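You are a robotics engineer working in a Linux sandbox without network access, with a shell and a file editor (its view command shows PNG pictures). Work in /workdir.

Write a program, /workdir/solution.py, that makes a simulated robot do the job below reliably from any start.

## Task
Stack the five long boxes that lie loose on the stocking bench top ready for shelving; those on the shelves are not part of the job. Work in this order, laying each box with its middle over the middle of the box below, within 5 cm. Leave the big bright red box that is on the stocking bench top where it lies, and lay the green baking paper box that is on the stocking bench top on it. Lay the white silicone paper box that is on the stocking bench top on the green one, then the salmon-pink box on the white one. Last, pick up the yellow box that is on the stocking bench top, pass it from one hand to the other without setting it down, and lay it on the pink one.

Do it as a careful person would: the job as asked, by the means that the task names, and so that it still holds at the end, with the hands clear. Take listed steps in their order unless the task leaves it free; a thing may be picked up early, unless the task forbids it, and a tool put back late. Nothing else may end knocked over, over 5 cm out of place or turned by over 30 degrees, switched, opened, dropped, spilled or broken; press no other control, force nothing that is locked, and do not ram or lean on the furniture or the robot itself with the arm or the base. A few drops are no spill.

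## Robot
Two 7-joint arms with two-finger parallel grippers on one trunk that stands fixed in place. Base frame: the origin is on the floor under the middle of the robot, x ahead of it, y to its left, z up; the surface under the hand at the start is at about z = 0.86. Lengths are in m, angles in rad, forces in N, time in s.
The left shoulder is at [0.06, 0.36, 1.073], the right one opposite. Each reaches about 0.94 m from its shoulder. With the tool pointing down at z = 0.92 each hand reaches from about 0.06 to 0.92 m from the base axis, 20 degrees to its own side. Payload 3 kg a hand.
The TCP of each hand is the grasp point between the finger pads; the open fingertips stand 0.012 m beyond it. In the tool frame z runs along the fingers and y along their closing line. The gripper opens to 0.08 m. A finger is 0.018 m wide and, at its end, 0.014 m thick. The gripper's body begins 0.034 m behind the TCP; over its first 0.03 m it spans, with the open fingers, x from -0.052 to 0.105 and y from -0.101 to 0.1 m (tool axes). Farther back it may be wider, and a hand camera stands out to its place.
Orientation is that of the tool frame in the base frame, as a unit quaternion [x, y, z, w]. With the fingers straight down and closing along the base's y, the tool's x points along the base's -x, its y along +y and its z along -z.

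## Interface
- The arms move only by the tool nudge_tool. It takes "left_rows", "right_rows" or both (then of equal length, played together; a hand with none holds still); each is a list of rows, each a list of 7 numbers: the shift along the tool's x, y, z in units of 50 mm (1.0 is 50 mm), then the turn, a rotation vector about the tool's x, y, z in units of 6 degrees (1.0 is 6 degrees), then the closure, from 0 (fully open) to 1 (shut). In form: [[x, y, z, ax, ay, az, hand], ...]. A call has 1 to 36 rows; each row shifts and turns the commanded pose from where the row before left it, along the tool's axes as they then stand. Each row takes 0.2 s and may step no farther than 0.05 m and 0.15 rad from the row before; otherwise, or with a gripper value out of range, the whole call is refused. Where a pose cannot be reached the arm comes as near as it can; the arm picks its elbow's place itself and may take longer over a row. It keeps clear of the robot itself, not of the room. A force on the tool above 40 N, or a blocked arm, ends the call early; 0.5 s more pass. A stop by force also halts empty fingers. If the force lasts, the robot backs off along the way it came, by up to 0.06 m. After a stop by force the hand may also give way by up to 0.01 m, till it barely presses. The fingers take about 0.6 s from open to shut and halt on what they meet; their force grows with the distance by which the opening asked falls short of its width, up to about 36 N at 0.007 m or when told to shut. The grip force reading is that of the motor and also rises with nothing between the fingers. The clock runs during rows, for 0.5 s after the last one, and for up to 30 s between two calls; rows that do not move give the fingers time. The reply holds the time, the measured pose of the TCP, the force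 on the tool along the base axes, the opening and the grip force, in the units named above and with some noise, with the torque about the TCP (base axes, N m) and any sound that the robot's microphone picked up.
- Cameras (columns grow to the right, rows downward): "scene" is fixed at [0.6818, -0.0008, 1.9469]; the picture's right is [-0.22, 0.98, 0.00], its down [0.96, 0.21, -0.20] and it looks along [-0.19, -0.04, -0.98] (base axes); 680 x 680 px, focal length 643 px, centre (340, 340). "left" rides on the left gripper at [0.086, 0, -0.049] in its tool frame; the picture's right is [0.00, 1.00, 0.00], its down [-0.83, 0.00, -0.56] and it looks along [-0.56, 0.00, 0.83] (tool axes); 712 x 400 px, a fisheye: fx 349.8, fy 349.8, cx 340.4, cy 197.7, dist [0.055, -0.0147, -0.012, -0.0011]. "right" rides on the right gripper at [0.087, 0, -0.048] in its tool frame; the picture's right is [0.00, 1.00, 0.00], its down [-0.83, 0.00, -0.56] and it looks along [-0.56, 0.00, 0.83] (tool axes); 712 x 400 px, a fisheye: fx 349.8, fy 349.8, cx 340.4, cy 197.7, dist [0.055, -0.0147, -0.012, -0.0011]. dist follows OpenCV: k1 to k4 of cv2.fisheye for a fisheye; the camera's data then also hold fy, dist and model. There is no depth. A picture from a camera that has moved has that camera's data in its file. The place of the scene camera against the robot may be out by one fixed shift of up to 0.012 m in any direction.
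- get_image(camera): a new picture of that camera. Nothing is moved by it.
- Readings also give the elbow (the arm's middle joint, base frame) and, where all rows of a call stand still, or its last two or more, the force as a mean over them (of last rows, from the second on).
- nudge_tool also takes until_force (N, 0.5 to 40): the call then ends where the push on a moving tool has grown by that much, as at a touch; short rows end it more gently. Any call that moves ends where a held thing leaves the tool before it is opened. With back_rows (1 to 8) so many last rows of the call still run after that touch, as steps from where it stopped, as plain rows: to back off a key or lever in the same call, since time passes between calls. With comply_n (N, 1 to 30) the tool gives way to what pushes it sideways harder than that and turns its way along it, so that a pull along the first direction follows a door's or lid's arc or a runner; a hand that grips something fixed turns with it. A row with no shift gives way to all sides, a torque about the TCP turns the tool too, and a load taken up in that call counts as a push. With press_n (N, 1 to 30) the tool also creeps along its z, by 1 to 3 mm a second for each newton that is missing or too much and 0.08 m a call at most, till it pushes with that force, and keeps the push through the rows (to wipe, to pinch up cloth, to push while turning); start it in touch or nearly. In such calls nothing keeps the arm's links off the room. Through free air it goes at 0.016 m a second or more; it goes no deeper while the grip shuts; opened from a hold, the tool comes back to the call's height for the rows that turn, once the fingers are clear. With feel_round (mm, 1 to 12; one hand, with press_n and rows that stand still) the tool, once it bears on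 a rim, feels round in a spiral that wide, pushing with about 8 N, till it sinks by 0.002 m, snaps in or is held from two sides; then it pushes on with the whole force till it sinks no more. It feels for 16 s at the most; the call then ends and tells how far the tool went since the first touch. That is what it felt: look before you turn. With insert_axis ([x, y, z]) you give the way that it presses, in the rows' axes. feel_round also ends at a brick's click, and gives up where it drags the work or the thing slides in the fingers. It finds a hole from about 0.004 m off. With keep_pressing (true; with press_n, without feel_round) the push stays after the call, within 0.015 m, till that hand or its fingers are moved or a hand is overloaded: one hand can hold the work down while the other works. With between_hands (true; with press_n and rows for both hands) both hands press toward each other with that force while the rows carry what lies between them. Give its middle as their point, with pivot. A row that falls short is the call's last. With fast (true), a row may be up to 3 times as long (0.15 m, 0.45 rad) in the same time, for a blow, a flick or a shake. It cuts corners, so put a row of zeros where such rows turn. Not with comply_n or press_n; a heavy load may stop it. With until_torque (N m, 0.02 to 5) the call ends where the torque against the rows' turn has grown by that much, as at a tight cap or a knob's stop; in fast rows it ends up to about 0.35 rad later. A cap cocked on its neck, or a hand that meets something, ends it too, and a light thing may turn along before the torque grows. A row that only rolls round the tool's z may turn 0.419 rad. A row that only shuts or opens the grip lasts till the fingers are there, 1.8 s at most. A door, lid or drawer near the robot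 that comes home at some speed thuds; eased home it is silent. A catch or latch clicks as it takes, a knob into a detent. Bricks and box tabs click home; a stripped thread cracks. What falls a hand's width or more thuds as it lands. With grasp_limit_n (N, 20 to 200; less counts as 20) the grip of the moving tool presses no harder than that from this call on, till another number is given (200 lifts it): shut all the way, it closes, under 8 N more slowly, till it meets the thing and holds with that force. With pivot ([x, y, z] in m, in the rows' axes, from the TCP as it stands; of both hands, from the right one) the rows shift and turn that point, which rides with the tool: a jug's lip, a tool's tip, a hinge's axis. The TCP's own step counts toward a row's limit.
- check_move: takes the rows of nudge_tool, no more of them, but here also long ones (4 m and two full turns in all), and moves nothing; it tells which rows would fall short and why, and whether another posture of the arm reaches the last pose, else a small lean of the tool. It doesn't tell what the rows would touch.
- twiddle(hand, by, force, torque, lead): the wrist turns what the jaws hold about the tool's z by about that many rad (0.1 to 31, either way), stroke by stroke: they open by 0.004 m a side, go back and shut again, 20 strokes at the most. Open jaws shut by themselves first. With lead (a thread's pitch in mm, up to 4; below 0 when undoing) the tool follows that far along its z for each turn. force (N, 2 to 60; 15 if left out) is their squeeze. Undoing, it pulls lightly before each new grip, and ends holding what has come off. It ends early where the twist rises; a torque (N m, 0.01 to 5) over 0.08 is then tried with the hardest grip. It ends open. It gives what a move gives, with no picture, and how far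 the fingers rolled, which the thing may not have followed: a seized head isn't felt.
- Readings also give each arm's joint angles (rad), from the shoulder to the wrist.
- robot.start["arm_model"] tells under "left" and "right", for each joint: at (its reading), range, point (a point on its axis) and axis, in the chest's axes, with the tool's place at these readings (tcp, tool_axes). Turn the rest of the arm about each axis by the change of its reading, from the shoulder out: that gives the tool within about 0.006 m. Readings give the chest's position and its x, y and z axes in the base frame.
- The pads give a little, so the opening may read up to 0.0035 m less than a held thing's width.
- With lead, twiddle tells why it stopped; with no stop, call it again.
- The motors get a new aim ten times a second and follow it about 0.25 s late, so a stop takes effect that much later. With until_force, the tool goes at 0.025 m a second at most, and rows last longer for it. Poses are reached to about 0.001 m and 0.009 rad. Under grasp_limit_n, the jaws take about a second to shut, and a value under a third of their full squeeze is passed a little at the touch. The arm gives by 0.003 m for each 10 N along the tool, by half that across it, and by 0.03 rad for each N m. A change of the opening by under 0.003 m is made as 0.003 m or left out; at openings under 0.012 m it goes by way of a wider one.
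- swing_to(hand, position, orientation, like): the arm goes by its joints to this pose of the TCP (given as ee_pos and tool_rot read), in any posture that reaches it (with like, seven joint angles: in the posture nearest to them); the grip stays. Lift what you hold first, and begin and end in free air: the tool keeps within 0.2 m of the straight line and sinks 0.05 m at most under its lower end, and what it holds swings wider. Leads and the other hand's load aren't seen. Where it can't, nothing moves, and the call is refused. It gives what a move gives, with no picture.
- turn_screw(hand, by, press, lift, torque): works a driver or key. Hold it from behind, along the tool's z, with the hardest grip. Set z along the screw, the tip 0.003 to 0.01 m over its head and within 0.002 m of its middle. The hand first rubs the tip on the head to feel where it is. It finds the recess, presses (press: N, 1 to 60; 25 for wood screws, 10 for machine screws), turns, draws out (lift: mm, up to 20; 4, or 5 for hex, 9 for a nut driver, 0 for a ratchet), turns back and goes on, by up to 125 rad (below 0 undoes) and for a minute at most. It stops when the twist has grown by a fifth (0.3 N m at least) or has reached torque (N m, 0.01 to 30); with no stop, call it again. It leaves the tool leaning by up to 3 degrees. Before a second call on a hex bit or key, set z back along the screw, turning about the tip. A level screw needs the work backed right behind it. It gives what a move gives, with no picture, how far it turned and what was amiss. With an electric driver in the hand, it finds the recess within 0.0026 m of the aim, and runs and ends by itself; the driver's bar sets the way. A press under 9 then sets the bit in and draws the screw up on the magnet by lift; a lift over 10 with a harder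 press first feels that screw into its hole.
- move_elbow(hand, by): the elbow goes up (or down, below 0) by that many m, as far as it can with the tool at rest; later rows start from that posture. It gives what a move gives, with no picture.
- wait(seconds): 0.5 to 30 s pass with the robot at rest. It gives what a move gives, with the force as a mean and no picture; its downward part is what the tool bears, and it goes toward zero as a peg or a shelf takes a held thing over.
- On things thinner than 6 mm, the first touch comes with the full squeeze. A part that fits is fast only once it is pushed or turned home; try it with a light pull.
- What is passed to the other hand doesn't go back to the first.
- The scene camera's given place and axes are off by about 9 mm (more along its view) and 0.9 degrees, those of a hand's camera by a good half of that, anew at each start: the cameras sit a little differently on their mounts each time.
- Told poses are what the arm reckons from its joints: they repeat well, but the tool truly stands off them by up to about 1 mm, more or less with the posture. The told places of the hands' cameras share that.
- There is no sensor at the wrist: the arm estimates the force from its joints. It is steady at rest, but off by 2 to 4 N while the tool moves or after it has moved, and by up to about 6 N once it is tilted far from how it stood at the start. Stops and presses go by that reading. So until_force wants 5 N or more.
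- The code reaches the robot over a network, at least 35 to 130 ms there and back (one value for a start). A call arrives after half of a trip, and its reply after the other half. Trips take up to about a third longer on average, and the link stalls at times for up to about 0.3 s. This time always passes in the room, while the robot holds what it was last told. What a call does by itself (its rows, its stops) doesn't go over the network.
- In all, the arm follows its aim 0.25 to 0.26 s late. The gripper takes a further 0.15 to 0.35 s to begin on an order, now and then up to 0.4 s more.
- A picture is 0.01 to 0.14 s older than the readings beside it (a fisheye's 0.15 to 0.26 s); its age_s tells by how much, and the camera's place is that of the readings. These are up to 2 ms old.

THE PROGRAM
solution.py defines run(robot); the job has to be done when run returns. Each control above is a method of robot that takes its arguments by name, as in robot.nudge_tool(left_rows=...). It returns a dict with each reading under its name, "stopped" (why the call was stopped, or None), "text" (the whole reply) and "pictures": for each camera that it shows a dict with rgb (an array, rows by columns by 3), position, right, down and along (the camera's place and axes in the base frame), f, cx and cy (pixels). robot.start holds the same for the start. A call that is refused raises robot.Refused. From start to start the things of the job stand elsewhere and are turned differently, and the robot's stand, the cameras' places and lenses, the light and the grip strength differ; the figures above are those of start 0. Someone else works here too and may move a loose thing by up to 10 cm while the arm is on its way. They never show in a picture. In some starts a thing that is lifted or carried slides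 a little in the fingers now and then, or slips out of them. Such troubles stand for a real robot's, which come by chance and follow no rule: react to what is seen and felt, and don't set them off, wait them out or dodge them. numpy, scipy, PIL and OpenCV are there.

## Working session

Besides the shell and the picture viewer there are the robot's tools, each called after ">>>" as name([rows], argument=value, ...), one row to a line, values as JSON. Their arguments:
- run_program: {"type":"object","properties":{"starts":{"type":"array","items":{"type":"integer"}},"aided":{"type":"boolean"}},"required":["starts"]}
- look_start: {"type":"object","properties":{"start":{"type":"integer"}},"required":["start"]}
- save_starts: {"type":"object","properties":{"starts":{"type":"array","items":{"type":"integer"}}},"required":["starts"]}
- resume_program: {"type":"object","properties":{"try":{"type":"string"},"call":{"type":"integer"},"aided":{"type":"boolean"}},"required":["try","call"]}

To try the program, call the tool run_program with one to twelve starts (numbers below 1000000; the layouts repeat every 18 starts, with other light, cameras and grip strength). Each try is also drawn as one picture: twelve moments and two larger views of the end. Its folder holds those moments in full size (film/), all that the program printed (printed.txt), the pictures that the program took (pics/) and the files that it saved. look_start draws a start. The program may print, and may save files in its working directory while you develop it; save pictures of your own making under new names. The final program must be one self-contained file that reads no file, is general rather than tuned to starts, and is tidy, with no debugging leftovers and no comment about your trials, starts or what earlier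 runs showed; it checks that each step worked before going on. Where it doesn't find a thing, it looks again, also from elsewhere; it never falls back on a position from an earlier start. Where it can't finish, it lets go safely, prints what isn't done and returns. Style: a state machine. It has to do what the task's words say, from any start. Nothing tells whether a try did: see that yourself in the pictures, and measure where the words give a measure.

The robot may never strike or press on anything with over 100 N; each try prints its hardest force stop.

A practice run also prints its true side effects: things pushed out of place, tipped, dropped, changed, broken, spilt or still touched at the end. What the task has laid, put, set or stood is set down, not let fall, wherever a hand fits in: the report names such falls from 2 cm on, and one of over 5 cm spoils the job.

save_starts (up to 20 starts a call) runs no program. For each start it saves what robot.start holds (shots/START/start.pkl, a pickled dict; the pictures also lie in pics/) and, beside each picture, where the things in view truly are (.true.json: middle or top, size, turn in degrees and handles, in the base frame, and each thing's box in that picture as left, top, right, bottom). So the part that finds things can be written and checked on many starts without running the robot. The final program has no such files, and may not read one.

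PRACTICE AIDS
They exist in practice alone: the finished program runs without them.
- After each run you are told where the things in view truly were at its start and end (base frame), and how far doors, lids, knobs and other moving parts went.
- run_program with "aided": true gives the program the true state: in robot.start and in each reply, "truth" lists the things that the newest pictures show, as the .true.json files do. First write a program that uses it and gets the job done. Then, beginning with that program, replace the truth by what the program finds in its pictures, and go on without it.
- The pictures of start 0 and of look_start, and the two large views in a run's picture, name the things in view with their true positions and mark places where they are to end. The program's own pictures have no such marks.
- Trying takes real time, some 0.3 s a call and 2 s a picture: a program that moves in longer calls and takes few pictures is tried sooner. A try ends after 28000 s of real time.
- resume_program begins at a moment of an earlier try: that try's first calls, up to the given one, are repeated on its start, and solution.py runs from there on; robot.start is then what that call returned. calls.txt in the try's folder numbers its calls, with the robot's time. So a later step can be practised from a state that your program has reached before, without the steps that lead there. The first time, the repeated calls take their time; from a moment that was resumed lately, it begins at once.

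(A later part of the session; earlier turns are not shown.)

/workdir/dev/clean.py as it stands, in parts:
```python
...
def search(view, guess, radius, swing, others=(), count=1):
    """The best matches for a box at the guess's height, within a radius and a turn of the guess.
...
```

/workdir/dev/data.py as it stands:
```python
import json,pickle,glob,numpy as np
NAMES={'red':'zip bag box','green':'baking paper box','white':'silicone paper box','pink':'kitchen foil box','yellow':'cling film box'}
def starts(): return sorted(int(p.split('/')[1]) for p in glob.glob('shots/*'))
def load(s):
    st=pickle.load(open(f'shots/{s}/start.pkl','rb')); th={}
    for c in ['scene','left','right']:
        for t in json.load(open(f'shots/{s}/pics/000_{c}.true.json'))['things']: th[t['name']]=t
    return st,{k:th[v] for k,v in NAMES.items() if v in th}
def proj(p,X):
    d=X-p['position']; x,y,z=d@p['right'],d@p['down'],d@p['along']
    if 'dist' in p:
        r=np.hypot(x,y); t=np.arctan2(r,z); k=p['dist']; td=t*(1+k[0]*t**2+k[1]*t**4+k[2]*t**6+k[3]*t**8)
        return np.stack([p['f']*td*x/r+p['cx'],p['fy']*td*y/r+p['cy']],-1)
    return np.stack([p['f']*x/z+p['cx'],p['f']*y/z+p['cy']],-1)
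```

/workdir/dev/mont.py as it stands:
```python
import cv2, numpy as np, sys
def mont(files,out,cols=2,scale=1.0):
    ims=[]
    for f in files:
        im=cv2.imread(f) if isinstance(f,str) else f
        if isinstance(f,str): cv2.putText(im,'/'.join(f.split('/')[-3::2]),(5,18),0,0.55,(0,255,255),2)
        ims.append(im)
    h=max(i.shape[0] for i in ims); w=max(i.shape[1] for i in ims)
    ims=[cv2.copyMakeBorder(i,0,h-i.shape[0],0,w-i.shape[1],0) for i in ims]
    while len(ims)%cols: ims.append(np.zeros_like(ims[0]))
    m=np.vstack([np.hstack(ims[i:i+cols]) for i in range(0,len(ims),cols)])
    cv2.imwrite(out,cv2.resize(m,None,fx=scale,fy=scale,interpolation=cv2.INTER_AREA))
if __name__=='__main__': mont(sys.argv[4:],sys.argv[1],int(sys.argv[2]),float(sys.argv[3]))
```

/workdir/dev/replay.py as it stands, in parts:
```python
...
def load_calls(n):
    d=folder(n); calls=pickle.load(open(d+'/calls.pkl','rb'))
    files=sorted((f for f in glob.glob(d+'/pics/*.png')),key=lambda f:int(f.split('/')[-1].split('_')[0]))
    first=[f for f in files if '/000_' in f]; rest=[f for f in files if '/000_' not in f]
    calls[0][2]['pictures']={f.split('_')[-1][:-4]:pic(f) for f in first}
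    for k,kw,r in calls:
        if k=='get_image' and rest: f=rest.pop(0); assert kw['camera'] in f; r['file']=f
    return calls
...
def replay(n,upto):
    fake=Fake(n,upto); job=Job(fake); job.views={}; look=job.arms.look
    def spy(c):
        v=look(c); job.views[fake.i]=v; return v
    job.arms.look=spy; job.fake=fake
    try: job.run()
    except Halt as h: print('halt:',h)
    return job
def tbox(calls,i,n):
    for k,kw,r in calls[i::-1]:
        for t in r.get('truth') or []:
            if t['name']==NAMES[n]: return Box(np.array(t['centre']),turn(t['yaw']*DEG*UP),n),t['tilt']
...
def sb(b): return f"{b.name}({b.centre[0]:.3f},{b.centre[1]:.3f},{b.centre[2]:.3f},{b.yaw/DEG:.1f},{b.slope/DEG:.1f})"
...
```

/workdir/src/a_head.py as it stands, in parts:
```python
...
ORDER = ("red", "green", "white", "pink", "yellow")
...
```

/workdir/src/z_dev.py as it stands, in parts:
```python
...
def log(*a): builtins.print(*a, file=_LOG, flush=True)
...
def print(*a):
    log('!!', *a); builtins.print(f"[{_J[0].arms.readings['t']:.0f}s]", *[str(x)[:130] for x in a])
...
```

```bash
cd /workdir; cat src/z_dev.py; cat dev/replay.py; cat dev/sum.py; cat dev/t_plan.py
```

```text
# ---- development wrapper
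import builtins, pickle, time as _time, traceback
_LOG = open('log.txt', 'w')
_N = {'red':'zip bag box','green':'baking paper box','white':'silicone paper box','pink':'kitchen foil box','yellow':'cling film box'}
def log(*a): builtins.print(*a, file=_LOG, flush=True)
_J = []
_INJECT = 0
def print(*a):
    log('!!', *a); builtins.print(f"[{_J[0].arms.readings['t']:.0f}s]", *[str(x)[:130] for x in a])
class _Spy:
    def __init__(s, robot):
        s._r = robot; s.start = robot.start; s.Refused = robot.Refused; s.calls = []; s.truth = {}; s.note('start', {}, robot.start)
        s.rng = np.random.default_rng(int(np.asarray(robot.start['pictures']['scene']['rgb']).sum())); s.budget = _INJECT; s.state = ''
    def note(s, k, kw, r):
        s.calls.append((k, kw, {a: b for a, b in r.items() if a != 'pictures'}))
        for t in r.get('truth') or []:
            for n, m in _N.items():
                if t['name'] == m:
                    o = s.truth.get(n); j = _J[0] if _J else None
                    if o and np.linalg.norm(np.subtract(o['centre'], t['centre'])) > 0.004 and j and n in j.boxes and np.linalg.norm(j.boxes[n].centre - t['centre']) > 0.008:
                        log(f"   MOVED {n} call {len(s.calls)-1} t {r.get('t')} {o['centre']} {o['yaw']} -> {t['centre']} {t['yaw']} tilt {t['tilt']} L {r.get('left_ee_pos')} R {r.get('right_ee_pos')}")
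                    s.truth[n] = t
        if r.get('stopped'):
            h = 'left' if 'left_rows' in kw else 'right'
            log(f"   stop call {len(s.calls)-1} {r['stopped'][:90]} at {r[h+'_ee_pos']} F {r[h+'_contact_force']}")
    def __getattr__(s, k):
        def f(**kw):
            j = _J[0] if _J else None; key = j and j.held and j.hand + '_rows'; hit = False
            if k == 'nudge_tool' and s.budget and key in kw and 'until_force' not in kw and len(kw[key]) >= 7 and kw[key][0][6] == 1:
                rows = kw[key]; side = sum(np.hypot(r[0], r[1]) for r in rows) * 0.05
                if side > 0.1 and s.rng.random() < {'lay': 0.35, 'aim': 0.15, 'pass_over': 0.15}.get(s.state, 0):
                    n = int(s.rng.integers(1, len(rows) - 4)); s.budget -= 1; hit = True
                    kw = {**kw, key: rows[:n] + [[*r[:6], 0.0] for r in rows[n:n + 3]]}
            r = getattr(s._r, k)(**kw)
            if hit: r['stopped'] = f'injected in row {n} of {len(rows)}'
            if k == 'get_image' and j: r['state'] = dict(at=s.state, hand=j.hand, held=j.held and (j.held.centre, j.held.axes, j.held.name), boxes={n: (b.centre, b.axes) for n, b in j.boxes.items()}, cams={n: (c.error.copy(), c.bench) for n, c in j.arms.cameras.items()})
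            s.note(k, kw, r)
            if hit: log('   FELL', j.held.name, {a: b for a, b in (s.truth.get(j.held.name) or {}).items() if a in ('centre', 'yaw', 'tilt')})
            return r
        return f
def _err(spy, b):
    t = spy.truth.get(b.name)
    s = f"{b.name[0]}({b.centre[0]:.3f},{b.centre[1]:.3f},{b.centre[2]:.3f},{b.yaw/DEG:.0f},{b.slope/DEG:.1f})"
    if t:
        e = (b.centre - t['centre']) @ b.axes * 1000
        s += f"e[{e[0]:.0f},{e[1]:.0f},{e[2]:.0f},{wrap(b.yaw/DEG-t['yaw'],180):.1f},t{t['tilt']}]"
    return s
def run(robot):
    spy = _Spy(robot); job = Job(spy); _J.append(job)
    def wrap_state(n):
        f = getattr(job, n)
        def g(*a):
            spy.state = n; c = _time.process_time(); r = f(*a); e = job.errand
            s = f"{n:9s} t{job.arms.readings['t']:.0f} call{len(spy.calls)-1} cpu{_time.process_time()-c:.1f} "
            if n == 'survey': s += ' '.join(_err(spy, b) for b in job.boxes.values()) + ' cam ' + str({k: np.round(c.error*[1e3,1e3,1e3,57,57,57],1).tolist() for k, c in job.arms.cameras.items()})
            elif n == 'plan' and r is State.SIGHT and isinstance(e.grip, Press): s += f"{e.name} {e.hand} pull c{e.cost:.1f} press{e.grip.way},{e.grip.offset},{e.grip.tilt/DEG:.0f} by {np.round(e.goal.centre-job.boxes[e.name].centre,2)}"
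            elif n == 'plan' and r is State.SIGHT: s += f"{e.name} {e.hand} {'stack' if e.stacking else 'aside'} c{e.cost:.1f} grip{np.round([e.grip.way,e.grip.offset,e.grip.depth,e.grip.opening,e.grip.tilt/DEG,e.grip.lean/DEG],3).tolist()} goal {np.round(e.goal.centre,3)} {e.goal.yaw/DEG:.0f} meet {e.meeting and np.round(e.meeting.centre,2)}"
            elif job.held: s += 'held ' + _err(spy, job.held_box()) + f" F{job.arms.readings[job.hand+'_grasp_force']} q{job.arms.readings[job.hand+'_joint angles']}"
            elif e and e.name in job.boxes: s += _err(spy, job.boxes[e.name])
            log(s); return r
        setattr(job, n, g)
    for n in 'survey plan sight pull grasp pass_over aim lay verify recover'.split(): wrap_state(n)
    try: job.run()
    except Exception: log(traceback.format_exc()); raise
    finally: pickle.dump(spy.calls, open('calls.pkl', 'wb'))
"""Replay a try's calls into the current code, up to a call; keeps the job and all views."""
import sys,glob,json,pickle; sys.path.insert(0,'/workdir/dev')
from mont import mont
from data import NAMES
exec(open('/workdir/dev/clean.py').read())
class Halt(BaseException): pass
def folder(n): return glob.glob(f'/workdir/runs/{int(n):03d}_*' if isinstance(n,int) else f'/workdir/runs/{int(n.split(":")[0]):03d}_start{n.split(":")[1]}')[0]
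def pic(f):
    p=json.load(open(f[:-4]+'.json')); p={k:(np.array(v) if k in('position','right','down','along') else v) for k,v in p.items()}
    p['rgb']=cv2.imread(f)[...,::-1].copy(); p['file']=f; return p
def load_calls(n):
    d=folder(n); calls=pickle.load(open(d+'/calls.pkl','rb'))
    files=sorted((f for f in glob.glob(d+'/pics/*.png')),key=lambda f:int(f.split('/')[-1].split('_')[0]))
    first=[f for f in files if '/000_' in f]; rest=[f for f in files if '/000_' not in f]
    calls[0][2]['pictures']={f.split('_')[-1][:-4]:pic(f) for f in first}
    for k,kw,r in calls:
        if k=='get_image' and rest: f=rest.pop(0); assert kw['camera'] in f; r['file']=f
    return calls
class Fake:
    class Refused(Exception): pass
    def __init__(s,n,upto): s.calls=load_calls(n); s.start=s.calls[0][2]; s.i=0; s.upto=upto; s.truth={}; s.note(s.start)
    def note(s,r):
        for t in r.get('truth') or []:
            for n,m in NAMES.items():
                if t['name']==m: s.truth[n]=t
    def __getattr__(s,k):
        def f(**kw):
            s.i+=1
            if s.i>s.upto or s.i>=len(s.calls): raise Halt('limit')
            kk,kkw,r=s.calls[s.i]
            if kk!=k or set(kw)!=set(kkw) or kw.get('camera')!=kkw.get('camera'): raise Halt(f'mismatch at {s.i}: {k} {kk}')
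            if 'file' in r: r['pictures']={kw['camera']:pic(r['file'])}
            s.note(r); return r
        return f
def replay(n,upto):
    fake=Fake(n,upto); job=Job(fake); job.views={}; look=job.arms.look
    def spy(c):
        v=look(c); job.views[fake.i]=v; return v
    job.arms.look=spy; job.fake=fake
    try: job.run()
    except Halt as h: print('halt:',h)
    return job
def tbox(calls,i,n):
    for k,kw,r in calls[i::-1]:
        for t in r.get('truth') or []:
            if t['name']==NAMES[n]: return Box(np.array(t['centre']),turn(t['yaw']*DEG*UP),n),t['tilt']
def job_at(calls,i,like=None):
    """The job as it stood when call i (a picture) was made, and that view."""
    job=Job(type('R',(),{'start':calls[0][2]})); r=calls[i][2]
    job.arms.readings=next(c[2] for c in calls[i::-1] if 't' in c[2]); st=r.get('state')
    if st:
        job.boxes={n:Box(c,a,n) for n,(c,a) in st['boxes'].items()}; job.hand=st['hand']; job.held=st['held'] and Box(*st['held'])
        for n,(e,b) in st['cams'].items(): job.arms.cameras[n].error=e; job.arms.cameras[n].bench=b
    elif like: job.arms.cameras=like.arms.cameras
    cam=calls[i][1]['camera']
    return job,job.arms.view(cam,{'pictures':{cam:pic(r['file'])}})
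def draw(view,fits=(),boxes=(),mask=False):
    im=np.ascontiguousarray(view.lens['rgb'][...,::-1]).copy()
    if mask:
        P=grid(np.arange(0,1.3,.01),np.arange(-1,1,.01),[0.9]); s=view.shows(P)
        for u in view.project(P[~s]): cv2.circle(im,tuple(np.int32(np.clip(u,-9,9999)).tolist()),1,(255,0,0),-1)
    for b in boxes:
        for u in edge_points(view,b,())[1]: cv2.circle(im,tuple(np.int32((u-.5)*16).tolist()),20,(255,255,0),-1,shift=4)
    for f in fits:
        for o in f.outlines:
            if o.view is view:
                for u in view.project(f.box.world(o.sought)): cv2.circle(im,tuple(np.int32((u-.5)*16).tolist()),16,(0,255,255),-1,shift=4)
                for u,m in zip(o.pixels,o.misfit(f.box)): cv2.circle(im,tuple(np.int32((u-.5)*16).tolist()),20,(255,0,255) if abs(m)<2.2 else (0,0,0),-1,shift=4)
    return im
def sb(b): return f"{b.name}({b.centre[0]:.3f},{b.centre[1]:.3f},{b.centre[2]:.3f},{b.yaw/DEG:.1f},{b.slope/DEG:.1f})"
def sf(f): return f and f"{sb(f.box)} sides{f.sides} ends{f.ends} sup{f.support:.2f}"
if __name__=='__main__':
    calls=load_calls(sys.argv[1]); fs=[calls[int(i)][2]['file'] for i in sys.argv[2:]]; mont(fs,'/workdir/dev/a.png',2 if len(fs)>1 else 1,1.0)
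import sys,glob,re
for d in sorted(glob.glob(f'/workdir/runs/{int(sys.argv[1]):03d}_*'),key=lambda d:int(d.split('start')[1])):
    if len(sys.argv)>2 and d.split('start')[1] not in sys.argv[2:]: continue
    L=open(d+'/log.txt').read().split('\n'); out=[]; worst={}; prev=''; n=0
    for l in L:
        k=l.split(' ')[0]
        for m in re.finditer(r'e\[(-?\d+),(-?\d+),(-?\d+),(-?[\d.]+),t(\d+)',l):
            v=[abs(float(x)) for x in m.groups()]; w=worst.setdefault(k,[0]*5); worst[k]=[max(a,b) for a,b in zip(w,v)]
        if k=='plan' and 'grip' in l:
            p=l.split(); g=re.search(r'grip\[(.*?)\]',l).group(1).replace(' ','').split(',')
            out.append(f"{p[4][0]}{p[5][0].upper()}{'>' if p[6]=='aside' else ''}"+('' if g[1:]==['0.0','0.023','0.08','0.0','0.0'] else '['+','.join(x.replace('0.0','.0') if len(x)>3 else x[:-2] for x in g[1:])+']'))
        if k=='plan' and ' pull ' in l: p=l.split(); out.append(f"{p[4][0]}{p[5][0].upper()}~"+l.split(' pull ')[1].replace(' ','_'))
        if k=='sight' and prev=='grasp': out.append('(relook)')
        if (k=='!!' and 'are stacked' not in l and 'get there: injected' not in l and 'get there: stopped in' not in l) or 'MOVED' in l or 'FELL' in l or ('stop call' in l and 'as was asked' not in l) or 'Error' in l:
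            n+=1
            if n<10: out.append('\n      '+l.strip()[:170]+'\n     ')
        if k: prev=k
    print(d.split('/')[-1],' '.join(out))
    print('      err',' '.join(f"{k}:{'/'.join(f'{x:g}' for x in v[:4])}" for k,v in worst.items() if k in('survey','sight','grasp','pass_over','aim','verify')))
import sys,time; sys.path.insert(0,'dev')
from data import *; from mont import mont
exec(open('dev/clean.py').read())
def tbox(n,t): return Box.flat(n,t['centre'],t['yaw']*DEG,t['foot_top_z'][0])
class R:
    def __init__(s,st): s.start=st
class FakeBench:
    def __init__(s,p): s.x,s.y=p
    def inland(s,P): return np.maximum(0,np.minimum(P[...,0]-(s.x-0.353),P[...,1]-(s.y-0.827)))
    def room(s,P): return np.minimum(s.inland(P),np.maximum(0,np.minimum(s.x+0.15-P[...,0],s.y+0.15-P[...,1])))
    def cluttered(s,P): return P[...,0]>s.x+0.14
    def off_carton(s,P): return np.max([s.x+0.117-P[:,0],s.y-0.025-0.18-P[:,1],P[:,1]-s.y-0.15,P[:,2]-CARTON_TOP],axis=0).min()
if __name__=='__main__':
  for s in range(18):
    st,th=load(s); boxes={n:tbox(n,t) for n,t in th.items()}; pl=Planner(FakeBench(boxes['pink'].centre[:2])); out=''; t0=time.time()
    for i in range(9):
        if len(stack_of(boxes))==5: break
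        e=pl.next_errand(boxes)
        if not e: out+=' STUCK'; break
        g=e.grip
        if isinstance(g,Press): out+=f" {e.name[0]}{e.hand[0].upper()}pull{np.round(e.goal.centre-boxes[e.name].centre,2)[:2]}c{e.cost:.1f}"; boxes[e.name]=e.goal; continue
        out+=f" {e.name[0]}{e.hand[0].upper()}"+('' if e.stacking else f">({e.goal.centre[0]:.2f},{e.goal.centre[1]:.2f},{e.goal.yaw/DEG:.0f})")+(f"@({e.meeting.centre[0]:.2f},{e.meeting.centre[1]:.2f})" if e.meeting else f"[{g.offset},{g.depth},{g.opening:.3f},{g.tilt/DEG:.0f},{g.lean/DEG:.0f}]" if g.cost>0.01 else '')+f"c{e.cost:.1f}"
        boxes[e.name]=e.goal
    print(s,out,f'{time.time()-t0:.1f}s')
```

```bash
cd /workdir; python3 dev/t_plan.py; python3 dev/sum.py 27 | grep -v '^ *$'
```

```text
0  wR>(0.82,-0.36,-90)[0.038,0.015,0.080,0,0]c5.9 gRc0.1 wRc1.1 pL>(0.64,0.16,-105)c0.3 pRc0.7 yL@(0.53,0.00)c3.4 1.1s
1  gR[0,0.015,0.080,0,0]c1.2 wRc0.6 pL>(0.70,0.08,-90)[0,0.019,0.080,0,0]c0.6 pR[0.02,0.023,0.080,0,0]c0.8 yL@(0.50,0.08)c4.2 0.7s
2  gR[0,0.019,0.080,0,0]c3.2 wRc1.4 pL[0.02,0.023,0.080,0,0]c1.4 yL@(0.50,0.24)c4.0 0.4s
3  wR>(0.82,-0.42,-90)[0,0.015,0.080,0,0]c3.1 gRc0.3 wRc1.0 pL>(0.50,-0.18,-90)c0.0 pRc0.0 yL@(0.53,0.00)c3.4 1.2s
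4  gRc0.4 wR[0.02,0.023,0.080,0,0]c2.8 pRc0.5 yL@(0.50,0.00)c3.3 0.2s
5  gR[-0.02,0.023,0.080,0,0]c1.1 wRc0.6 pRc0.4 yL@(0.44,0.04)c3.7 0.1s
6  gRc0.0 wRc0.8 pR[0,0.023,0.080,0,11]c3.4 yL@(0.47,0.00)c3.3 0.1s
7  wR>(0.72,-0.38,90)[0.02,0.015,0.080,0,0]c3.8 gRc0.8 wRc0.9 pRc0.2 yL@(0.38,0.00)c4.2 0.8s
8  gLc0.2 wR[0,0.023,0.080,0,-5]c2.8 pLc0.9 yL@(0.53,0.16)c3.6 0.1s
9  gR[0,0.019,0.080,0,0]c1.5 wRc0.4 pR[0.02,0.023,0.080,0,5]c2.9 yL@(0.53,0.16)c3.3 0.2s
10  gL[0,0.015,0.080,0,0]c1.3 wRc0.5 pLc0.0 yR@(0.53,0.32)c3.7 0.1s
11  gRc0.1 wRc0.7 pLc0.0 yR@(0.38,0.00)c3.4 0.1s
12  gR[0,0.015,0.080,0,0]c1.3 wRc1.0 pRc0.0 yL@(0.38,0.00)c3.6 0.1s
13  gR[0,0.015,0.080,0,0]c1.4 wRc0.8 pL[0.038,0.023,0.080,0,0]c1.5 yL@(0.47,0.00)c3.3 0.1s
14  gRc0.1 wR[0,0.023,0.080,0,5]c2.5 pL>(0.56,0.00,-90)c0.7 pRc0.3 yL@(0.59,0.08)c3.3 0.5s
15  wR>(0.56,0.06,90)[0,0.015,0.080,0,5]c4.0 gRc0.1 wR[0,0.019,0.080,0,0]c0.8 pR[0.038,0.023,0.080,0,0]c1.8 yL@(0.50,0.00)c3.3 0.7s
16  gR[0,0.019,0.080,0,0]c1.6 wR[-0.02,0.023,0.080,0,0]c1.4 pLc0.1 yL@(0.44,0.32)c3.6 0.2s
17  gRc0.3 wRc1.8 pL[0.038,0.018,0.080,8,0]c3.0 yL@(0.44,0.16)c3.4 0.2s
027_start27 gR[0,.019,.08,0,0] wR pR[.038,.023,.08,0,5] 
      MOVED white call 60 t 99.6 [0.55, -0.308, 1.005] -94.0 -> [0.486, -0.302, 0.948] -92.0 tilt 84 L [0.3702, 0.5799, 1.2004] R [0.5473, -0.3448, 1.1015]
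      MOVED white call 61 t None [0.486, -0.302, 0.948] -92.0 -> [0.468, -0.309, 0.887] -99.0 tilt 94 L None R None
      MOVED white call 62 t 102.4 [0.468, -0.309, 0.887] -99.0 -> [0.464, -0.308, 0.885] -98.0 tilt 90 L [0.3701, 0.58, 1.2004] R [0.5473, -0.3443, 1.0765]
      !! Setback in lay: the pink box did not come to rest where it should
      gR> wL>[0,.015,.062,0,-5.0] gR wR[0,.019,.08,0,0] pR[0,.015,.08,0,0] yL[.047,.018,.08,14.0,0] 
      MOVED yellow call 215 t 370.1 [0.523, -0.239, 1.109] -94.0 -> [0.514, -0.238, 1.106] -94.0 tilt 21 L [0.3713, 0.5817, 1.1994] R [0.52, -0.2799, 1.1094]
      MOVED yellow call 216 t 371.9 [0.514, -0.238, 1.106] -94.0 -> [0.455, -0.237, 0.885] -91.0 tilt 180 L [0.3713, 0.5817, 1.1994] R [0.5201, -0.2801, 1.1592]
      !! Setback in verify: the yellow box does not lie where it was laid
      yL~c3.7_press-1,0,15_by_[0.___0.16_0.__] 
      MOVED yellow call 225 t 397.1 [0.455, -0.237, 0.885] -91.0 -> [0.46, -0.097, 0.885] -91.0 tilt 180 L [0.4641, -0.0784, 0.9233] R [0.3704, -0.5801, 1.2007]
      yR[-.02,.023,.08,0,0]
      err survey:3/2/1/0.5 sight:4/2/1/0.8 grasp:3/1/1/0.5 aim:3/1/10/1.9 verify:2/2/1/0.4 pass_over:1/0/6/0.4
027_start28 gR[0,.015,.08,0,0] wR pL yR[.047,.018,.08,14.0,0]
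      err survey:2/2/1/0.6 sight:1/2/1/0.6 grasp:1/1/2/0.6 aim:2/1/5/0.6 verify:2/2/1/0.5 pass_over:3/0/6/0.3
027_start29 gR wL pL 
      stop call 58 stopped in row 4 (left hand): the held thing left the tool; the commanded pose is now the  at [0.6476, 0.2736, 1.0073] F [-0.1, 0.1, -1.5]
      pL 
      stop call 72 stopped in row 4 (left hand): the held thing left the tool; the commanded pose is now the  at [0.637, 0.2706, 1.0165] F [-1.1, -0.1, -2.0]
      pL yR[.047,.018,.08,14.0,0] 
      stop call 121 stopped in row 28 (left hand): the held thing left the tool; the commanded pose is now the at [0.3846, -0.0437, 1.0882] F [0.4, 0.3, 0.6]
      yL 
      !! Setback in grasp: the yellow box sat badly in the fingers
      yL
      err survey:3/2/1/0.5 sight:3/1/1/0.4 grasp:2/1/1/0.5 aim:2/1/2/0.5 verify:3/1/1/0.5 pass_over:3/0/5/0
027_start30 gR[0,.015,.08,0,0] wR pR yL[.047,.018,.08,14.0,0]
      err survey:2/1/2/0.5 sight:2/1/1/0.6 grasp:1/1/1/0.5 aim:2/1/4/0.3 verify:2/1/1/0.2 pass_over:2/0/5/0.1
027_start31 gR[0,.015,.08,0,0] wR pL[.02,.023,.08,0,0] yL[.047,.018,.08,14.0,0] 
      stop call 92 stopped in row 19 (right hand): the held thing left the tool; the commanded pose is now th at [0.4866, -0.1724, 1.0776] F [0.7, 1.6, 0.1]
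      yR 
      stop call 109 stopped in row 10 (right hand): the held thing left the tool; the commanded pose is now th at [0.5874, -0.1344, 1.1511] F [-0.6, 1.8, 1.1]
      yR~c2.0_press-1,0,15_by_[-0.06_-0.____0.__] 
      stop call 117 stopped in row 8 (right hand): the force on the tool passed its limit at 40 N (the reading at [0.5589, -0.1338, 0.9243] F [0.0, 0.0, -0.5]
      stop call 118 stopped in row 3 (right hand): the force on the tool passed its limit at 40 N (the reading at [0.5582, -0.1339, 0.9242] F [0.3, 0.4, 0.6]
      !! Setback in pull: the yellow box would not be drawn aside: stopped in row 3 (right hand): the force on the tool passed its limit at 40 N (the readings are from after th
      yR~c2.2_press-1,0,15_by_[-0.06_-0.____0.__] 
      MOVED yellow call 127 t 235.2 [0.554, -0.135, 0.885] -89.0 -> [0.5, -0.135, 0.885] -89.0 tilt 0 L [0.3717, 0.5817, 1.2003] R [0.5046, -0.1343, 0.9238]
      yR
      err survey:3/2/1/0.5 sight:3/1/1/0.5 grasp:3/0/1/0.3 aim:2/1/0/0.4 verify:3/2/1/0.1 pass_over:3/0/4/0.1
027_start32 gR wR[0,.023,.08,0,5] pL> pR yL[.047,.018,.08,14.0,0] 
      stop call 100 stopped in row 8 (left hand): the held thing left the tool; the commanded pose is now the  at [0.6214, 0.1649, 0.9599] F [-1.2, -1.6, -0.1]
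      yL[.047,.018,.08,14.0,0] 
      stop call 127 stopped in row 15 (right hand): the held thing left the tool; the commanded pose is now th at [0.5569, -0.2589, 1.0986] F [1.0, 0.5, 0.5]
      yR 
      stop call 141 stopped in row 15 (right hand): the held thing left the tool; the commanded pose is now th at [0.5495, -0.2846, 1.1519] F [0.1, 1.1, -0.2]
      yR~c1.2_press1,0,0_by_[-0.03__0.03__0.__] 
      MOVED yellow call 150 t 264.7 [0.581, -0.29, 0.885] 76.0 -> [0.554, -0.265, 0.885] 76.0 tilt 0 L [0.3703, 0.5807, 1.1983] R [0.563, -0.266, 0.9217]
      yR 
      stop call 164 stopped in row 8 (right hand): the held thing left the tool; the commanded pose is now the at [0.551, -0.2792, 1.0795] F [-0.2, 0.4, -0.4]
      yR
      err survey:6/4/1/0.6 sight:3/3/1/0.5 grasp:3/2/25/0.5 aim:2/1/24/0.9 verify:4/3/1/0.5 pass_over:3/0/3/1.2
027_start33 wR>[0,.023,.08,0,-5.0] gR wR pR[.038,.023,.08,0,0] yL[.047,.018,.08,14.0,0]
      err survey:2/1/1/0.5 sight:1/1/1/0.5 grasp:1/1/1/0.6 verify:2/1/1/0.5 aim:2/0/4/0.6 pass_over:2/0/5/0.2
027_start34 gR[0,.019,.08,0,0] wR[-.02,.023,.08,0,0] pL yL[.047,.018,.08,14.0,0]
      err survey:2/2/1/0.5 sight:3/1/1/0.6 grasp:2/1/1/0.5 aim:1/1/5/1.4 verify:2/2/1/0.4 pass_over:2/0/4/0.5
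027_start35 gR wR pL[.038,.018,.08,8,0] yL[.047,.018,.08,14.0,0]
      err survey:3/2/1/0.5 sight:2/2/1/0.5 grasp:1/0/1/0.4 aim:3/1/5/0.3 verify:2/2/1/0.2 pass_over:4/0/5/1
027_start36 wR>[.038,.015,.08,0,0] gR wR pL> pR yL[.047,.018,.08,14.0,0]
      err survey:19/4/1/0.8 sight:1/2/1/0.5 grasp:1/1/3/0.5 verify:3/2/1/0.5 aim:3/1/9/0.6 pass_over:3/0/5/0.3
027_start37 gR wR pL> (relook) pR yL[.047,.018,.08,14.0,0] (relook) 
      stop call 119 stopped in row 8 (right hand): the held thing left the tool; the commanded pose is now the at [0.4502, -0.1051, 1.0138] F [1.0, -0.8, 0.4]
      yR 
      stop call 133 stopped in row 6 (right hand): the held thing left the tool; the commanded pose is now the at [0.4403, -0.1157, 1.009] F [0.9, 0.5, -0.2]
      yR
      err survey:16/4/1/0.6 sight:3/2/1/0.6 grasp:2/1/3/0.5 aim:1/1/1/0.2 verify:16/2/1/0.2 pass_over:0/1/3/0.1
027_start42 gR wR pR[0,.023,.08,0,11.0] yL[.047,.018,.08,14.0,0]
      err survey:2/1/2/0.4 sight:2/1/1/0.2 grasp:1/0/1/0.3 aim:2/0/8/0.3 verify:2/1/1/0.4 pass_over:2/0/8/0.4
```

```bash
cd /workdir; cat > /tmp/a.py <<'E'
exec(open('/workdir/dev/replay.py').read().split("if __name__")[0])
calls=load_calls('27:31')
for i in range(113,129):
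    k,kw,r=calls[i]
    print(i,k,{a:(len(b) if 'rows' in a else b) for a,b in kw.items()}, r.get('t'), r.get('right_ee_pos'), r.get('right_tool_rot'), r.get('right_contact_force'), r.get('right_ft_torque'), r.get('right_elbow'))
    if i in (117,118): print(r['text'][:900])
for n in ORDER: print(n, sb(tbox(calls,116,n)[0]))
E
python3 /tmp/a.py; ls runs/027_start31; cat runs/027_start31/printed.txt | tail -20; sed -n 110,130p runs/027_start31/calls.txt
```

```text
113 get_image {'camera': 'scene'} None None None None None None
114 nudge_tool {'right_rows': 15, 'grasp_limit_n': 20} 205.2 [0.5592, -0.1341, 1.0741] [-0.012, 1.0, -0.001, 0.0] [1.2, 0.9, 0.0] [-0.06, 0.07, 0.24] [0.1351, -0.326, 1.3887]
115 get_image {'camera': 'right'} None None None None None None
116 nudge_tool {'right_rows': 11, 'grasp_limit_n': 20} 208.4 [0.5588, -0.1339, 0.9383] [-0.011, 0.991, 0.002, 0.132] [-0.1, 1.0, -1.2] [-0.08, -0.09, 0.04] [0.1729, -0.323, 1.3771]
117 nudge_tool {'right_rows': 16, 'grasp_limit_n': 20, 'until_force': 6} 210.6 [0.5589, -0.1338, 0.9243] [-0.011, 0.991, 0.002, 0.132] [0.0, 0.0, -0.5] [-0.08, -0.05, 0.06] [0.1831, -0.3221, 1.373]
t: 210.6
left_ee_pos: [0.3719, 0.5817, 1.2003]
left_tool_rot: [0.71, 0.705, -0.001, 0.001]
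left_contact_force: [0.0, -1.3, 0.0]
left_ft_torque: [0.04, 0.06, 0.03]
left_gripper_width: 0.08
left_grasp_force: 0.0
left_joint angles: [0.033, -0.651, -0.487, 2.271, -0.286, 1.468, -1.913]
left_elbow: [-0.0721, 0.4029, 1.3689]
right_ee_pos: [0.5589, -0.1338, 0.9243]
right_tool_rot: [-0.011, 0.991, 0.002, 0.132]
right_contact_force: [0.0, 0.0, -0.5]
right_ft_torque: [-0.08, -0.05, 0.06]
right_gripper_width: 0.0797
right_grasp_force: 0.1
right_joint angles: [0.093, 0.155, 0.323, 2.381, -0.391, 0.393, 0.728]
right_elbow: [0.1831, -0.3221, 1.373]
right joints allow a turn about the tool's z of: [1.396, -4.887]
chest position: [0.0004, 0.0, 1.0729]
chest axes: [[1.0, 0.0, -0.0001], [0.0, 1.0, 0.0], [0.0001, 0.0, 1.0]]
stops so far: 1, the hardest at 40 N
stopped in row 8 (right hand): the force on th
118 nudge_tool {'right_rows': 14, 'grasp_limit_n': 20, 'press_n': 8} 211.6 [0.5582, -0.1339, 0.9242] [-0.01, 0.991, 0.001, 0.132] [0.3, 0.4, 0.6] [-0.12, 0.09, 0.09] [0.1831, -0.3221, 1.373]
t: 211.6
left_ee_pos: [0.3718, 0.5816, 1.2004]
left_tool_rot: [0.71, 0.705, -0.001, 0.001]
left_contact_force: [0.7, -1.1, -0.7]
left_ft_torque: [0.06, 0.09, 0.0]
left_gripper_width: 0.08
left_grasp_force: 0.1
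left_joint angles: [0.033, -0.651, -0.487, 2.271, -0.286, 1.468, -1.913]
left_elbow: [-0.0721, 0.4029, 1.3689]
right_ee_pos: [0.5582, -0.1339, 0.9242]
right_tool_rot: [-0.01, 0.991, 0.001, 0.132]
right_contact_force: [0.3, 0.4, 0.6]
right_ft_torque: [-0.12, 0.09, 0.09]
right_gripper_width: 0.0797
right_grasp_force: 0.4
right_joint angles: [0.093, 0.154, 0.321, 2.382, -0.393, 0.391, 0.73]
right_elbow: [0.1831, -0.3221, 1.373]
right joints allow a turn about the tool's z of: [1.396, -4.887]
chest position: [0.0003, 0.0, 1.0729]
chest axes: [[1.0, 0.0, 0.0], [0.0, 1.0, 0.0], [0.0, 0.0, 1.0]]
stops so far: 2, the hardest at 40 N
stopped in row 3 (right hand): the force on the tool pass
119 nudge_tool {'right_rows': 2, 'grasp_limit_n': 20} 212.6 [0.5579, -0.1341, 0.924] [-0.01, 0.991, 0.001, 0.131] [-0.2, 1.0, -0.2] [-0.02, -0.05, 0.2] [0.1831, -0.3221, 1.373]
120 nudge_tool {'right_rows': 6, 'grasp_limit_n': 20} 214.4 [0.5587, -0.1335, 0.974] [-0.011, 0.991, 0.003, 0.132] [0.0, 1.2, -0.9] [-0.05, 0.06, 0.01] [0.149, -0.3241, 1.3849]
121 nudge_tool {'right_rows': 21, 'grasp_limit_n': 20} 219.3 [0.3708, -0.5804, 1.1985] [-0.706, 0.708, -0.001, 0.001] [0.3, 2.4, -0.1] [-0.18, -0.17, 0.15] [-0.076, -0.4061, 1.3659]
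122 get_image {'camera': 'scene'} None None None None None None
123 nudge_tool {'right_rows': 15, 'grasp_limit_n': 20} 226.3 [0.5602, -0.1336, 1.0734] [-0.015, 1.0, 0.0, -0.001] [0.0, 0.2, -0.5] [-0.15, -0.09, 0.34] [0.1368, -0.3261, 1.3891]
124 get_image {'camera': 'right'} None None None None None None
125 nudge_tool {'right_rows': 11, 'grasp_limit_n': 20} 229.4 [0.5602, -0.1337, 0.9379] [-0.014, 0.991, 0.003, 0.131] [1.0, 1.4, 0.0] [-0.34, 0.0, 0.28] [0.1741, -0.321, 1.377]
126 nudge_tool {'right_rows': 16, 'grasp_limit_n': 20, 'until_force': 6} 231.8 [0.5603, -0.1337, 0.9241] [-0.014, 0.991, 0.002, 0.131] [-0.1, 1.4, -1.8] [-0.13, -0.22, 0.27] [0.183, -0.32, 1.373]
127 nudge_tool {'right_rows': 14, 'grasp_limit_n': 20, 'press_n': 8} 235.2 [0.5046, -0.1343, 0.9238] [-0.015, 0.991, 0.002, 0.135] [4.8, 2.0, 10.4] [-0.25, 0.3, 0.12] [0.1441, -0.3221, 1.3858]
128 nudge_tool {'right_rows': 2, 'grasp_limit_n': 20} 236.3 [0.5046, -0.1343, 0.9238] [-0.015, 0.991, 0.002, 0.135] [4.6, 1.9, 10.7] [-0.28, 0.29, 0.16] [0.1441, -0.3221, 1.3858]
red red(0.643,-0.140,0.891,-90.0,0.0)
green green(0.644,-0.139,0.951,-90.0,0.0)
white white(0.645,-0.139,1.004,-90.0,0.0)
pink pink(0.645,-0.135,1.057,-90.0,0.0)
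yellow yellow(0.552,-0.135,0.885,-89.0,0.0)
calls.pkl
calls.txt
film
film.png
log.txt
pics
printed.txt
solution.py
[160s] Setback in aim: the right hand did not get there: stopped in row 19 (right hand): the held thing left the tool; the commanded pose
[191s] Setback in lay: the right hand did not get there: stopped in row 10 (right hand): the held thing left the tool; the commanded pose
[212s] Setback in pull: the yellow box would not be drawn aside: stopped in row 3 (right hand): the force on the tool passed its limit at
[279s] The five boxes are stacked.
110 192.4 s nudge_tool
111 194.2 s nudge_tool
112 197.9 s nudge_tool
113 198.1 s get_image
114 205.2 s nudge_tool
115 205.3 s get_image
116 208.4 s nudge_tool
117 210.6 s nudge_tool
118 211.6 s nudge_tool
119 212.6 s nudge_tool
120 214.4 s nudge_tool
121 219.3 s nudge_tool
122 219.5 s get_image
123 226.3 s nudge_tool
124 226.4 s get_image
125 229.4 s nudge_tool
126 231.8 s nudge_tool
127 235.2 s nudge_tool
128 236.3 s nudge_tool
129 238.1 s nudge_tool
130 239.5 s nudge_tool
```

```bash
cd /workdir; cat > /tmp/a.py <<'E'
exec(open('/workdir/dev/replay.py').read().split("if __name__")[0])
calls=load_calls('27:31')
for i in (117,118,126,127):
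    print(i,calls[i][2]['text'].split('chest axes')[1][60:], calls[i][2]['right_joint angles'])
print(calls[0][2]['arm_model']['right']['range'])
for i in (113,115,116,117,118,124,126):
    print(i,[ (t['centre'],t['yaw'],t['tilt']) for t in calls[i][2].get('truth') or [] if t['name']==NAMES['yellow']])
E
python3 /tmp/a.py; grep -n "call11[0-9]\|call12[0-9]" runs/027_start31/log.txt | cut -c1-250; grep -h "passed its limit" runs/*/log.txt | cut -c1-200 | head -20;  grep -l "passed its limit" runs/*/log.txt
```

```text
117 
stops so far: 1, the hardest at 40 N
stopped in row 8 (right hand): the force on the tool passed its limit at 40 N (the readings are from after the stop); the commanded pose is now the measured one [0.093, 0.155, 0.323, 2.381, -0.391, 0.393, 0.728]
118 so far: 2, the hardest at 40 N
stopped in row 3 (right hand): the force on the tool passed its limit at 40 N (the readings are from after the stop); the commanded pose is now the measured one [0.093, 0.154, 0.321, 2.382, -0.393, 0.391, 0.73]
126 
stops so far: 2, the hardest at 40 N
stopped in row 9 (right hand): the force on the tool changed by as much as was asked; the commanded pose now lies on the row's line, as far along as the tool got [0.145, 0.157, 0.271, 2.375, -0.363, 0.393, 0.7]
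127 
stops so far: 2, the hardest at 40 N [0.171, 0.031, 0.284, 2.546, -0.365, 0.339, 0.757]
[[-2.86234, 2.86234], [-1.72788, 1.72788], [-2.86234, 2.86234], [0.10472, 3.03687], [-2.86234, 2.86234], [-0.57596, 3.12414], [-3.64774, 2.07694]]
113 [([0.552, -0.135, 0.885], -89.0, 0)]
115 [([0.552, -0.135, 0.885], -89.0, 0)]
116 [([0.552, -0.135, 0.885], -89.0, 0)]
117 [([0.552, -0.135, 0.885], -89.0, 0)]
118 [([0.553, -0.135, 0.885], -89.0, 0)]
124 [([0.554, -0.135, 0.885], -89.0, 0)]
126 [([0.554, -0.135, 0.885], -89.0, 0)]
37:recover   t194 call111 cpu0.0 
38:survey    t198 call113 cpu0.8 r(0.643,-0.138,0.891,-90,0.0)e[-2,0,0,0.0,t0] g(0.644,-0.137,0.951,-90,0.0)e[-2,0,0,0.1,t0] w(0.645,-0.136,1.005,90,0.0)e[3,0,1,0.0,t0] p(0.645,-0.135,1.058,-90,0.0)e[0,0,1,0.1,t0] y(0.553,-0.134,0.885,-89,0.0)e[-1,1,
39:plan      t198 call113 cpu2.6 yellow right pull c2.0 press-1,0,15 by [-0.06 -0.    0.  ]
40:sight     t205 call115 cpu0.2 y(0.553,-0.134,0.885,-89,0.0)e[-1,1,0,0.5,t0]
44:recover   t214 call120 cpu0.0 y(0.553,-0.134,0.885,-89,0.0)e[-1,-1,0,0.5,t0]
45:survey    t219 call122 cpu0.7 r(0.643,-0.138,0.891,-90,0.0)e[-2,0,0,0.0,t0] g(0.644,-0.137,0.951,-90,0.0)e[-2,0,0,0.1,t0] w(0.645,-0.136,1.005,90,0.0)e[3,0,1,0.0,t0] p(0.645,-0.135,1.058,-90,0.0)e[0,0,1,0.1,t0] y(0.554,-0.134,0.885,-88,0.0)e[-1,0,
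46:plan      t219 call122 cpu2.4 yellow right pull c2.2 press-1,0,15 by [-0.06 -0.    0.  ]
47:sight     t226 call124 cpu0.2 y(0.554,-0.134,0.885,-88,0.0)e[-1,0,0,0.5,t0]
   stop call 174 stopped in row 14 (right hand): the force on the tool passed its limit at 40 N (the readin at [0.4903, -0.2443, 0.8745] F [0.0, -0.6, 0.5]
   stop call 175 stopped in row 1 (right hand): the force on the tool passed its limit at 40 N (the reading at [0.49, -0.2447, 0.8756] F [0.2, -3.1, 1.0]
   stop call 176 stopped in row 1 (right hand): the force on the tool passed its limit at 40 N (the reading at [0.4902, -0.2445, 0.8753] F [-0.4, -0.2, -0.2]
   stop call 117 stopped in row 8 (right hand): the force on the tool passed its limit at 40 N (the reading at [0.5589, -0.1338, 0.9243] F [0.0, 0.0, -0.5]
   stop call 118 stopped in row 3 (right hand): the force on the tool passed its limit at 40 N (the reading at [0.5582, -0.1339, 0.9242] F [0.3, 0.4, 0.6]
!! Setback in pull: the yellow box would not be drawn aside: stopped in row 3 (right hand): the force on the tool passed its limit at 40 N (the readings are from after the stop); the commanded pose is
runs/015_start24/log.txt
runs/027_start31/log.txt
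```

```bash
cd /workdir; cat dev/t_tip.py; ls runs | sed 's/_start.*//' | uniq -c | tail -15; for r in 24 25 26 27; do python3 dev/t_tip.py $r; done 2>&1 | cut -c1-220 | head -80
```

```text
import sys,pickle,glob; sys.path.insert(0,'dev')
exec(open('/workdir/dev/replay.py').read().split("if __name__")[0])
for run in sys.argv[1:]:
  for d in sorted(glob.glob(f'runs/{int(run):03d}_*'),key=lambda d:int(d.split('start')[1])):
    calls=pickle.load(open(d+'/calls.pkl','rb')); out=[]; last=None
    for i,(k,kw,r) in enumerate(calls):
        if k!='nudge_tool': continue
        t=[t for t in r.get('truth') or [] if t['name']==NAMES['yellow']]
        if not t: continue
        t=t[0]
        hs=[h for h in HANDS if r[h+'_grasp_force']>6 and np.linalg.norm(np.subtract(r[h+'_ee_pos'],t['centre']))<0.08]
        if len(hs)!=1: continue
        h=hs[0]; T=Rotation.from_quat(r[h+'_tool_rot']).as_matrix(); tilt=np.arcsin(-T[2,0])/DEG
        off=np.linalg.norm(np.subtract(r[h+'_ee_pos'],t['centre'])[:2])
        s=f"{t['tilt']}/{tilt:.0f}"
        if not last or last[0]!=h: out.append(f"| {h[0]} F{r[h+'_grasp_force']:.0f} o{off*1000:.0f} t{r['t']:.0f}")
        if last!=(h,s): out.append(s+f"@{r['t']:.0f}")
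        last=(h,s)
    print(d[5:],' '.join(out)[:200])
      1 013
      6 014
      6 015
      1 016
      1 017
      1 018
      1 019
      1 020
      1 021
      1 022
      1 023
      1 024
      1 025
      1 026
     12 027
Traceback (most recent call last):
  File "/workdir/dev/t_tip.py", line 5, in <module>
    calls=pickle.load(open(d+'/calls.pkl','rb')); out=[]; last=None
                      ~~~~^^^^^^^^^^^^^^^^^^^^^
FileNotFoundError: [Errno 2] No such file or directory: 'runs/024_start24/calls.pkl'
Traceback (most recent call last):
  File "/workdir/dev/t_tip.py", line 5, in <module>
    calls=pickle.load(open(d+'/calls.pkl','rb')); out=[]; last=None
                      ~~~~^^^^^^^^^^^^^^^^^^^^^
FileNotFoundError: [Errno 2] No such file or directory: 'runs/025_start24/calls.pkl'
Traceback (most recent call last):
  File "/workdir/dev/t_tip.py", line 5, in <module>
    calls=pickle.load(open(d+'/calls.pkl','rb')); out=[]; last=None
                      ~~~~^^^^^^^^^^^^^^^^^^^^^
FileNotFoundError: [Errno 2] No such file or directory: 'runs/026_start24/calls.pkl'
027_start27 | l F20 o48 t313 0/14@313 | r F18 o41 t333 0/13@333 1/12@347 0/12@355 180/-0@419
027_start28 | r F16 o46 t134 0/14@134 1/14@139 0/14@143 | l F17 o43 t152 0/13@152 1/12@168 0/13@176
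027_start29 | r F18 o46 t175 0/14@175 1/14@188 | l F20 o41 t192 0/14@192 0/0@229 0/-0@258 0/-1@264
027_start30 | l F17 o48 t122 0/14@122 1/14@127 | r F19 o40 t143 1/13@143 0/13@164
027_start31 | l F18 o48 t128 0/14@128 | r F18 o40 t148 0/14@148 0/0@181 0/-0@183 0/0@187 0/-0@254 0/-1@260 0/-0@264 0/-1@270
027_start32 | l F17 o47 t166 0/14@166 1/14@168 0/14@190 | r F18 o43 t209 1/14@209 0/0@238
027_start33 | l F17 o48 t152 0/14@152 | r F18 o40 t171 0/13@171 1/12@184 0/12@192
027_start34 | l F20 o50 t121 0/14@121 | r F20 o39 t140 0/14@140 1/13@154 0/13@162
027_start35 | l F16 o48 t125 0/14@125 | r F17 o39 t144 0/14@144 1/14@157 0/14@165
027_start36 | l F17 o49 t184 0/14@184 | r F18 o39 t204 0/13@204 1/12@215 0/13@223 0/12@225 0/13@241 0/12@243 0/13@277 0/12@279
027_start37 | l F22 o44 t174 0/14@174 | r F22 o45 t194 1/13@194 0/0@225 0/-0@249
027_start42 | l F18 o44 t120 0/14@120 | r F17 o43 t139 0/14@139 1/13@152 0/13@161
```

```bash
cd /workdir; cat > dev/t_grips.py <<'E'
import glob,re,collections,sys
S=collections.defaultdict(list)
for f in sorted(glob.glob('runs/*/log.txt')):
    if int(f.split('/')[1][:3])<int(sys.argv[1]): continue
    cur=None
    for l in open(f):
        if l.startswith('plan'):
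            cur=None
            m=re.search(r'grip\[(.*?)\]',l)
            if m:
                g=[float(x) for x in m.group(1).split(',')]
                if len(g)==6: cur=[0,f.split('/')[1]]; S[(abs(g[1]),g[2],g[4],abs(g[5]),l.split()[4][0] if abs(g[1])>0.03 else '')].append(cur)
        elif cur and 'held' in l and l.split()[0] in('grasp','aim'):
            m=re.search(r',t(\d+)\]',l)
            if m: cur[0]=max(cur[0],int(m.group(1))%90 if int(m.group(1))%90<45 else 90-int(m.group(1))%90)
for k in sorted(S): print(k,len(S[k]),collections.Counter(c[0] for c in S[k]).most_common(),[c[1] for c in S[k] if c[0]>2])
E
python3 dev/t_grips.py 9
```

```text
(0.0, 0.015, 0.0, 0.0, '') 13 [(0, 13)] []
(0.0, 0.015, 0.0, 5.0, '') 3 [(0, 3)] []
(0.0, 0.019, 0.0, 0.0, '') 9 [(0, 9)] []
(0.0, 0.023, 0.0, 0.0, '') 269 [(0, 255), (1, 14)] []
(0.0, 0.023, 0.0, 5.0, '') 6 [(5, 4), (0, 2)] ['012_start14', '012_start8', '015_start26', '027_start32']
(0.0, 0.023, 0.0, 11.0, '') 4 [(11, 2), (6, 1), (7, 1)] ['012_start6', '015_start18', '015_start24', '027_start42']
(0.02, 0.015, 0.0, 0.0, '') 2 [(0, 2)] []
(0.02, 0.023, 0.0, 0.0, '') 10 [(0, 9), (1, 1)] []
(0.038, 0.015, 0.0, 0.0, 'w') 3 [(0, 3)] []
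(0.038, 0.018, 8.0, 0.0, 'p') 2 [(0, 2)] []
(0.038, 0.023, 0.0, 0.0, 'p') 3 [(0, 3)] []
(0.038, 0.023, 0.0, 5.0, 'p') 2 [(5, 1), (15, 1)] ['012_start9', '027_start27']
(0.047, 0.018, 14.0, 0.0, 'y') 24 [(1, 17), (0, 6), (3, 1)] ['014_start7']
(0.056, 0.019, 8.0, 0.0, 'y') 28 [(0, 20), (1, 3), (4, 1), (2, 1), (6, 1), (7, 1), (8, 1)] ['011_start3', '012_start14', '012_start14', '012_start7']
```

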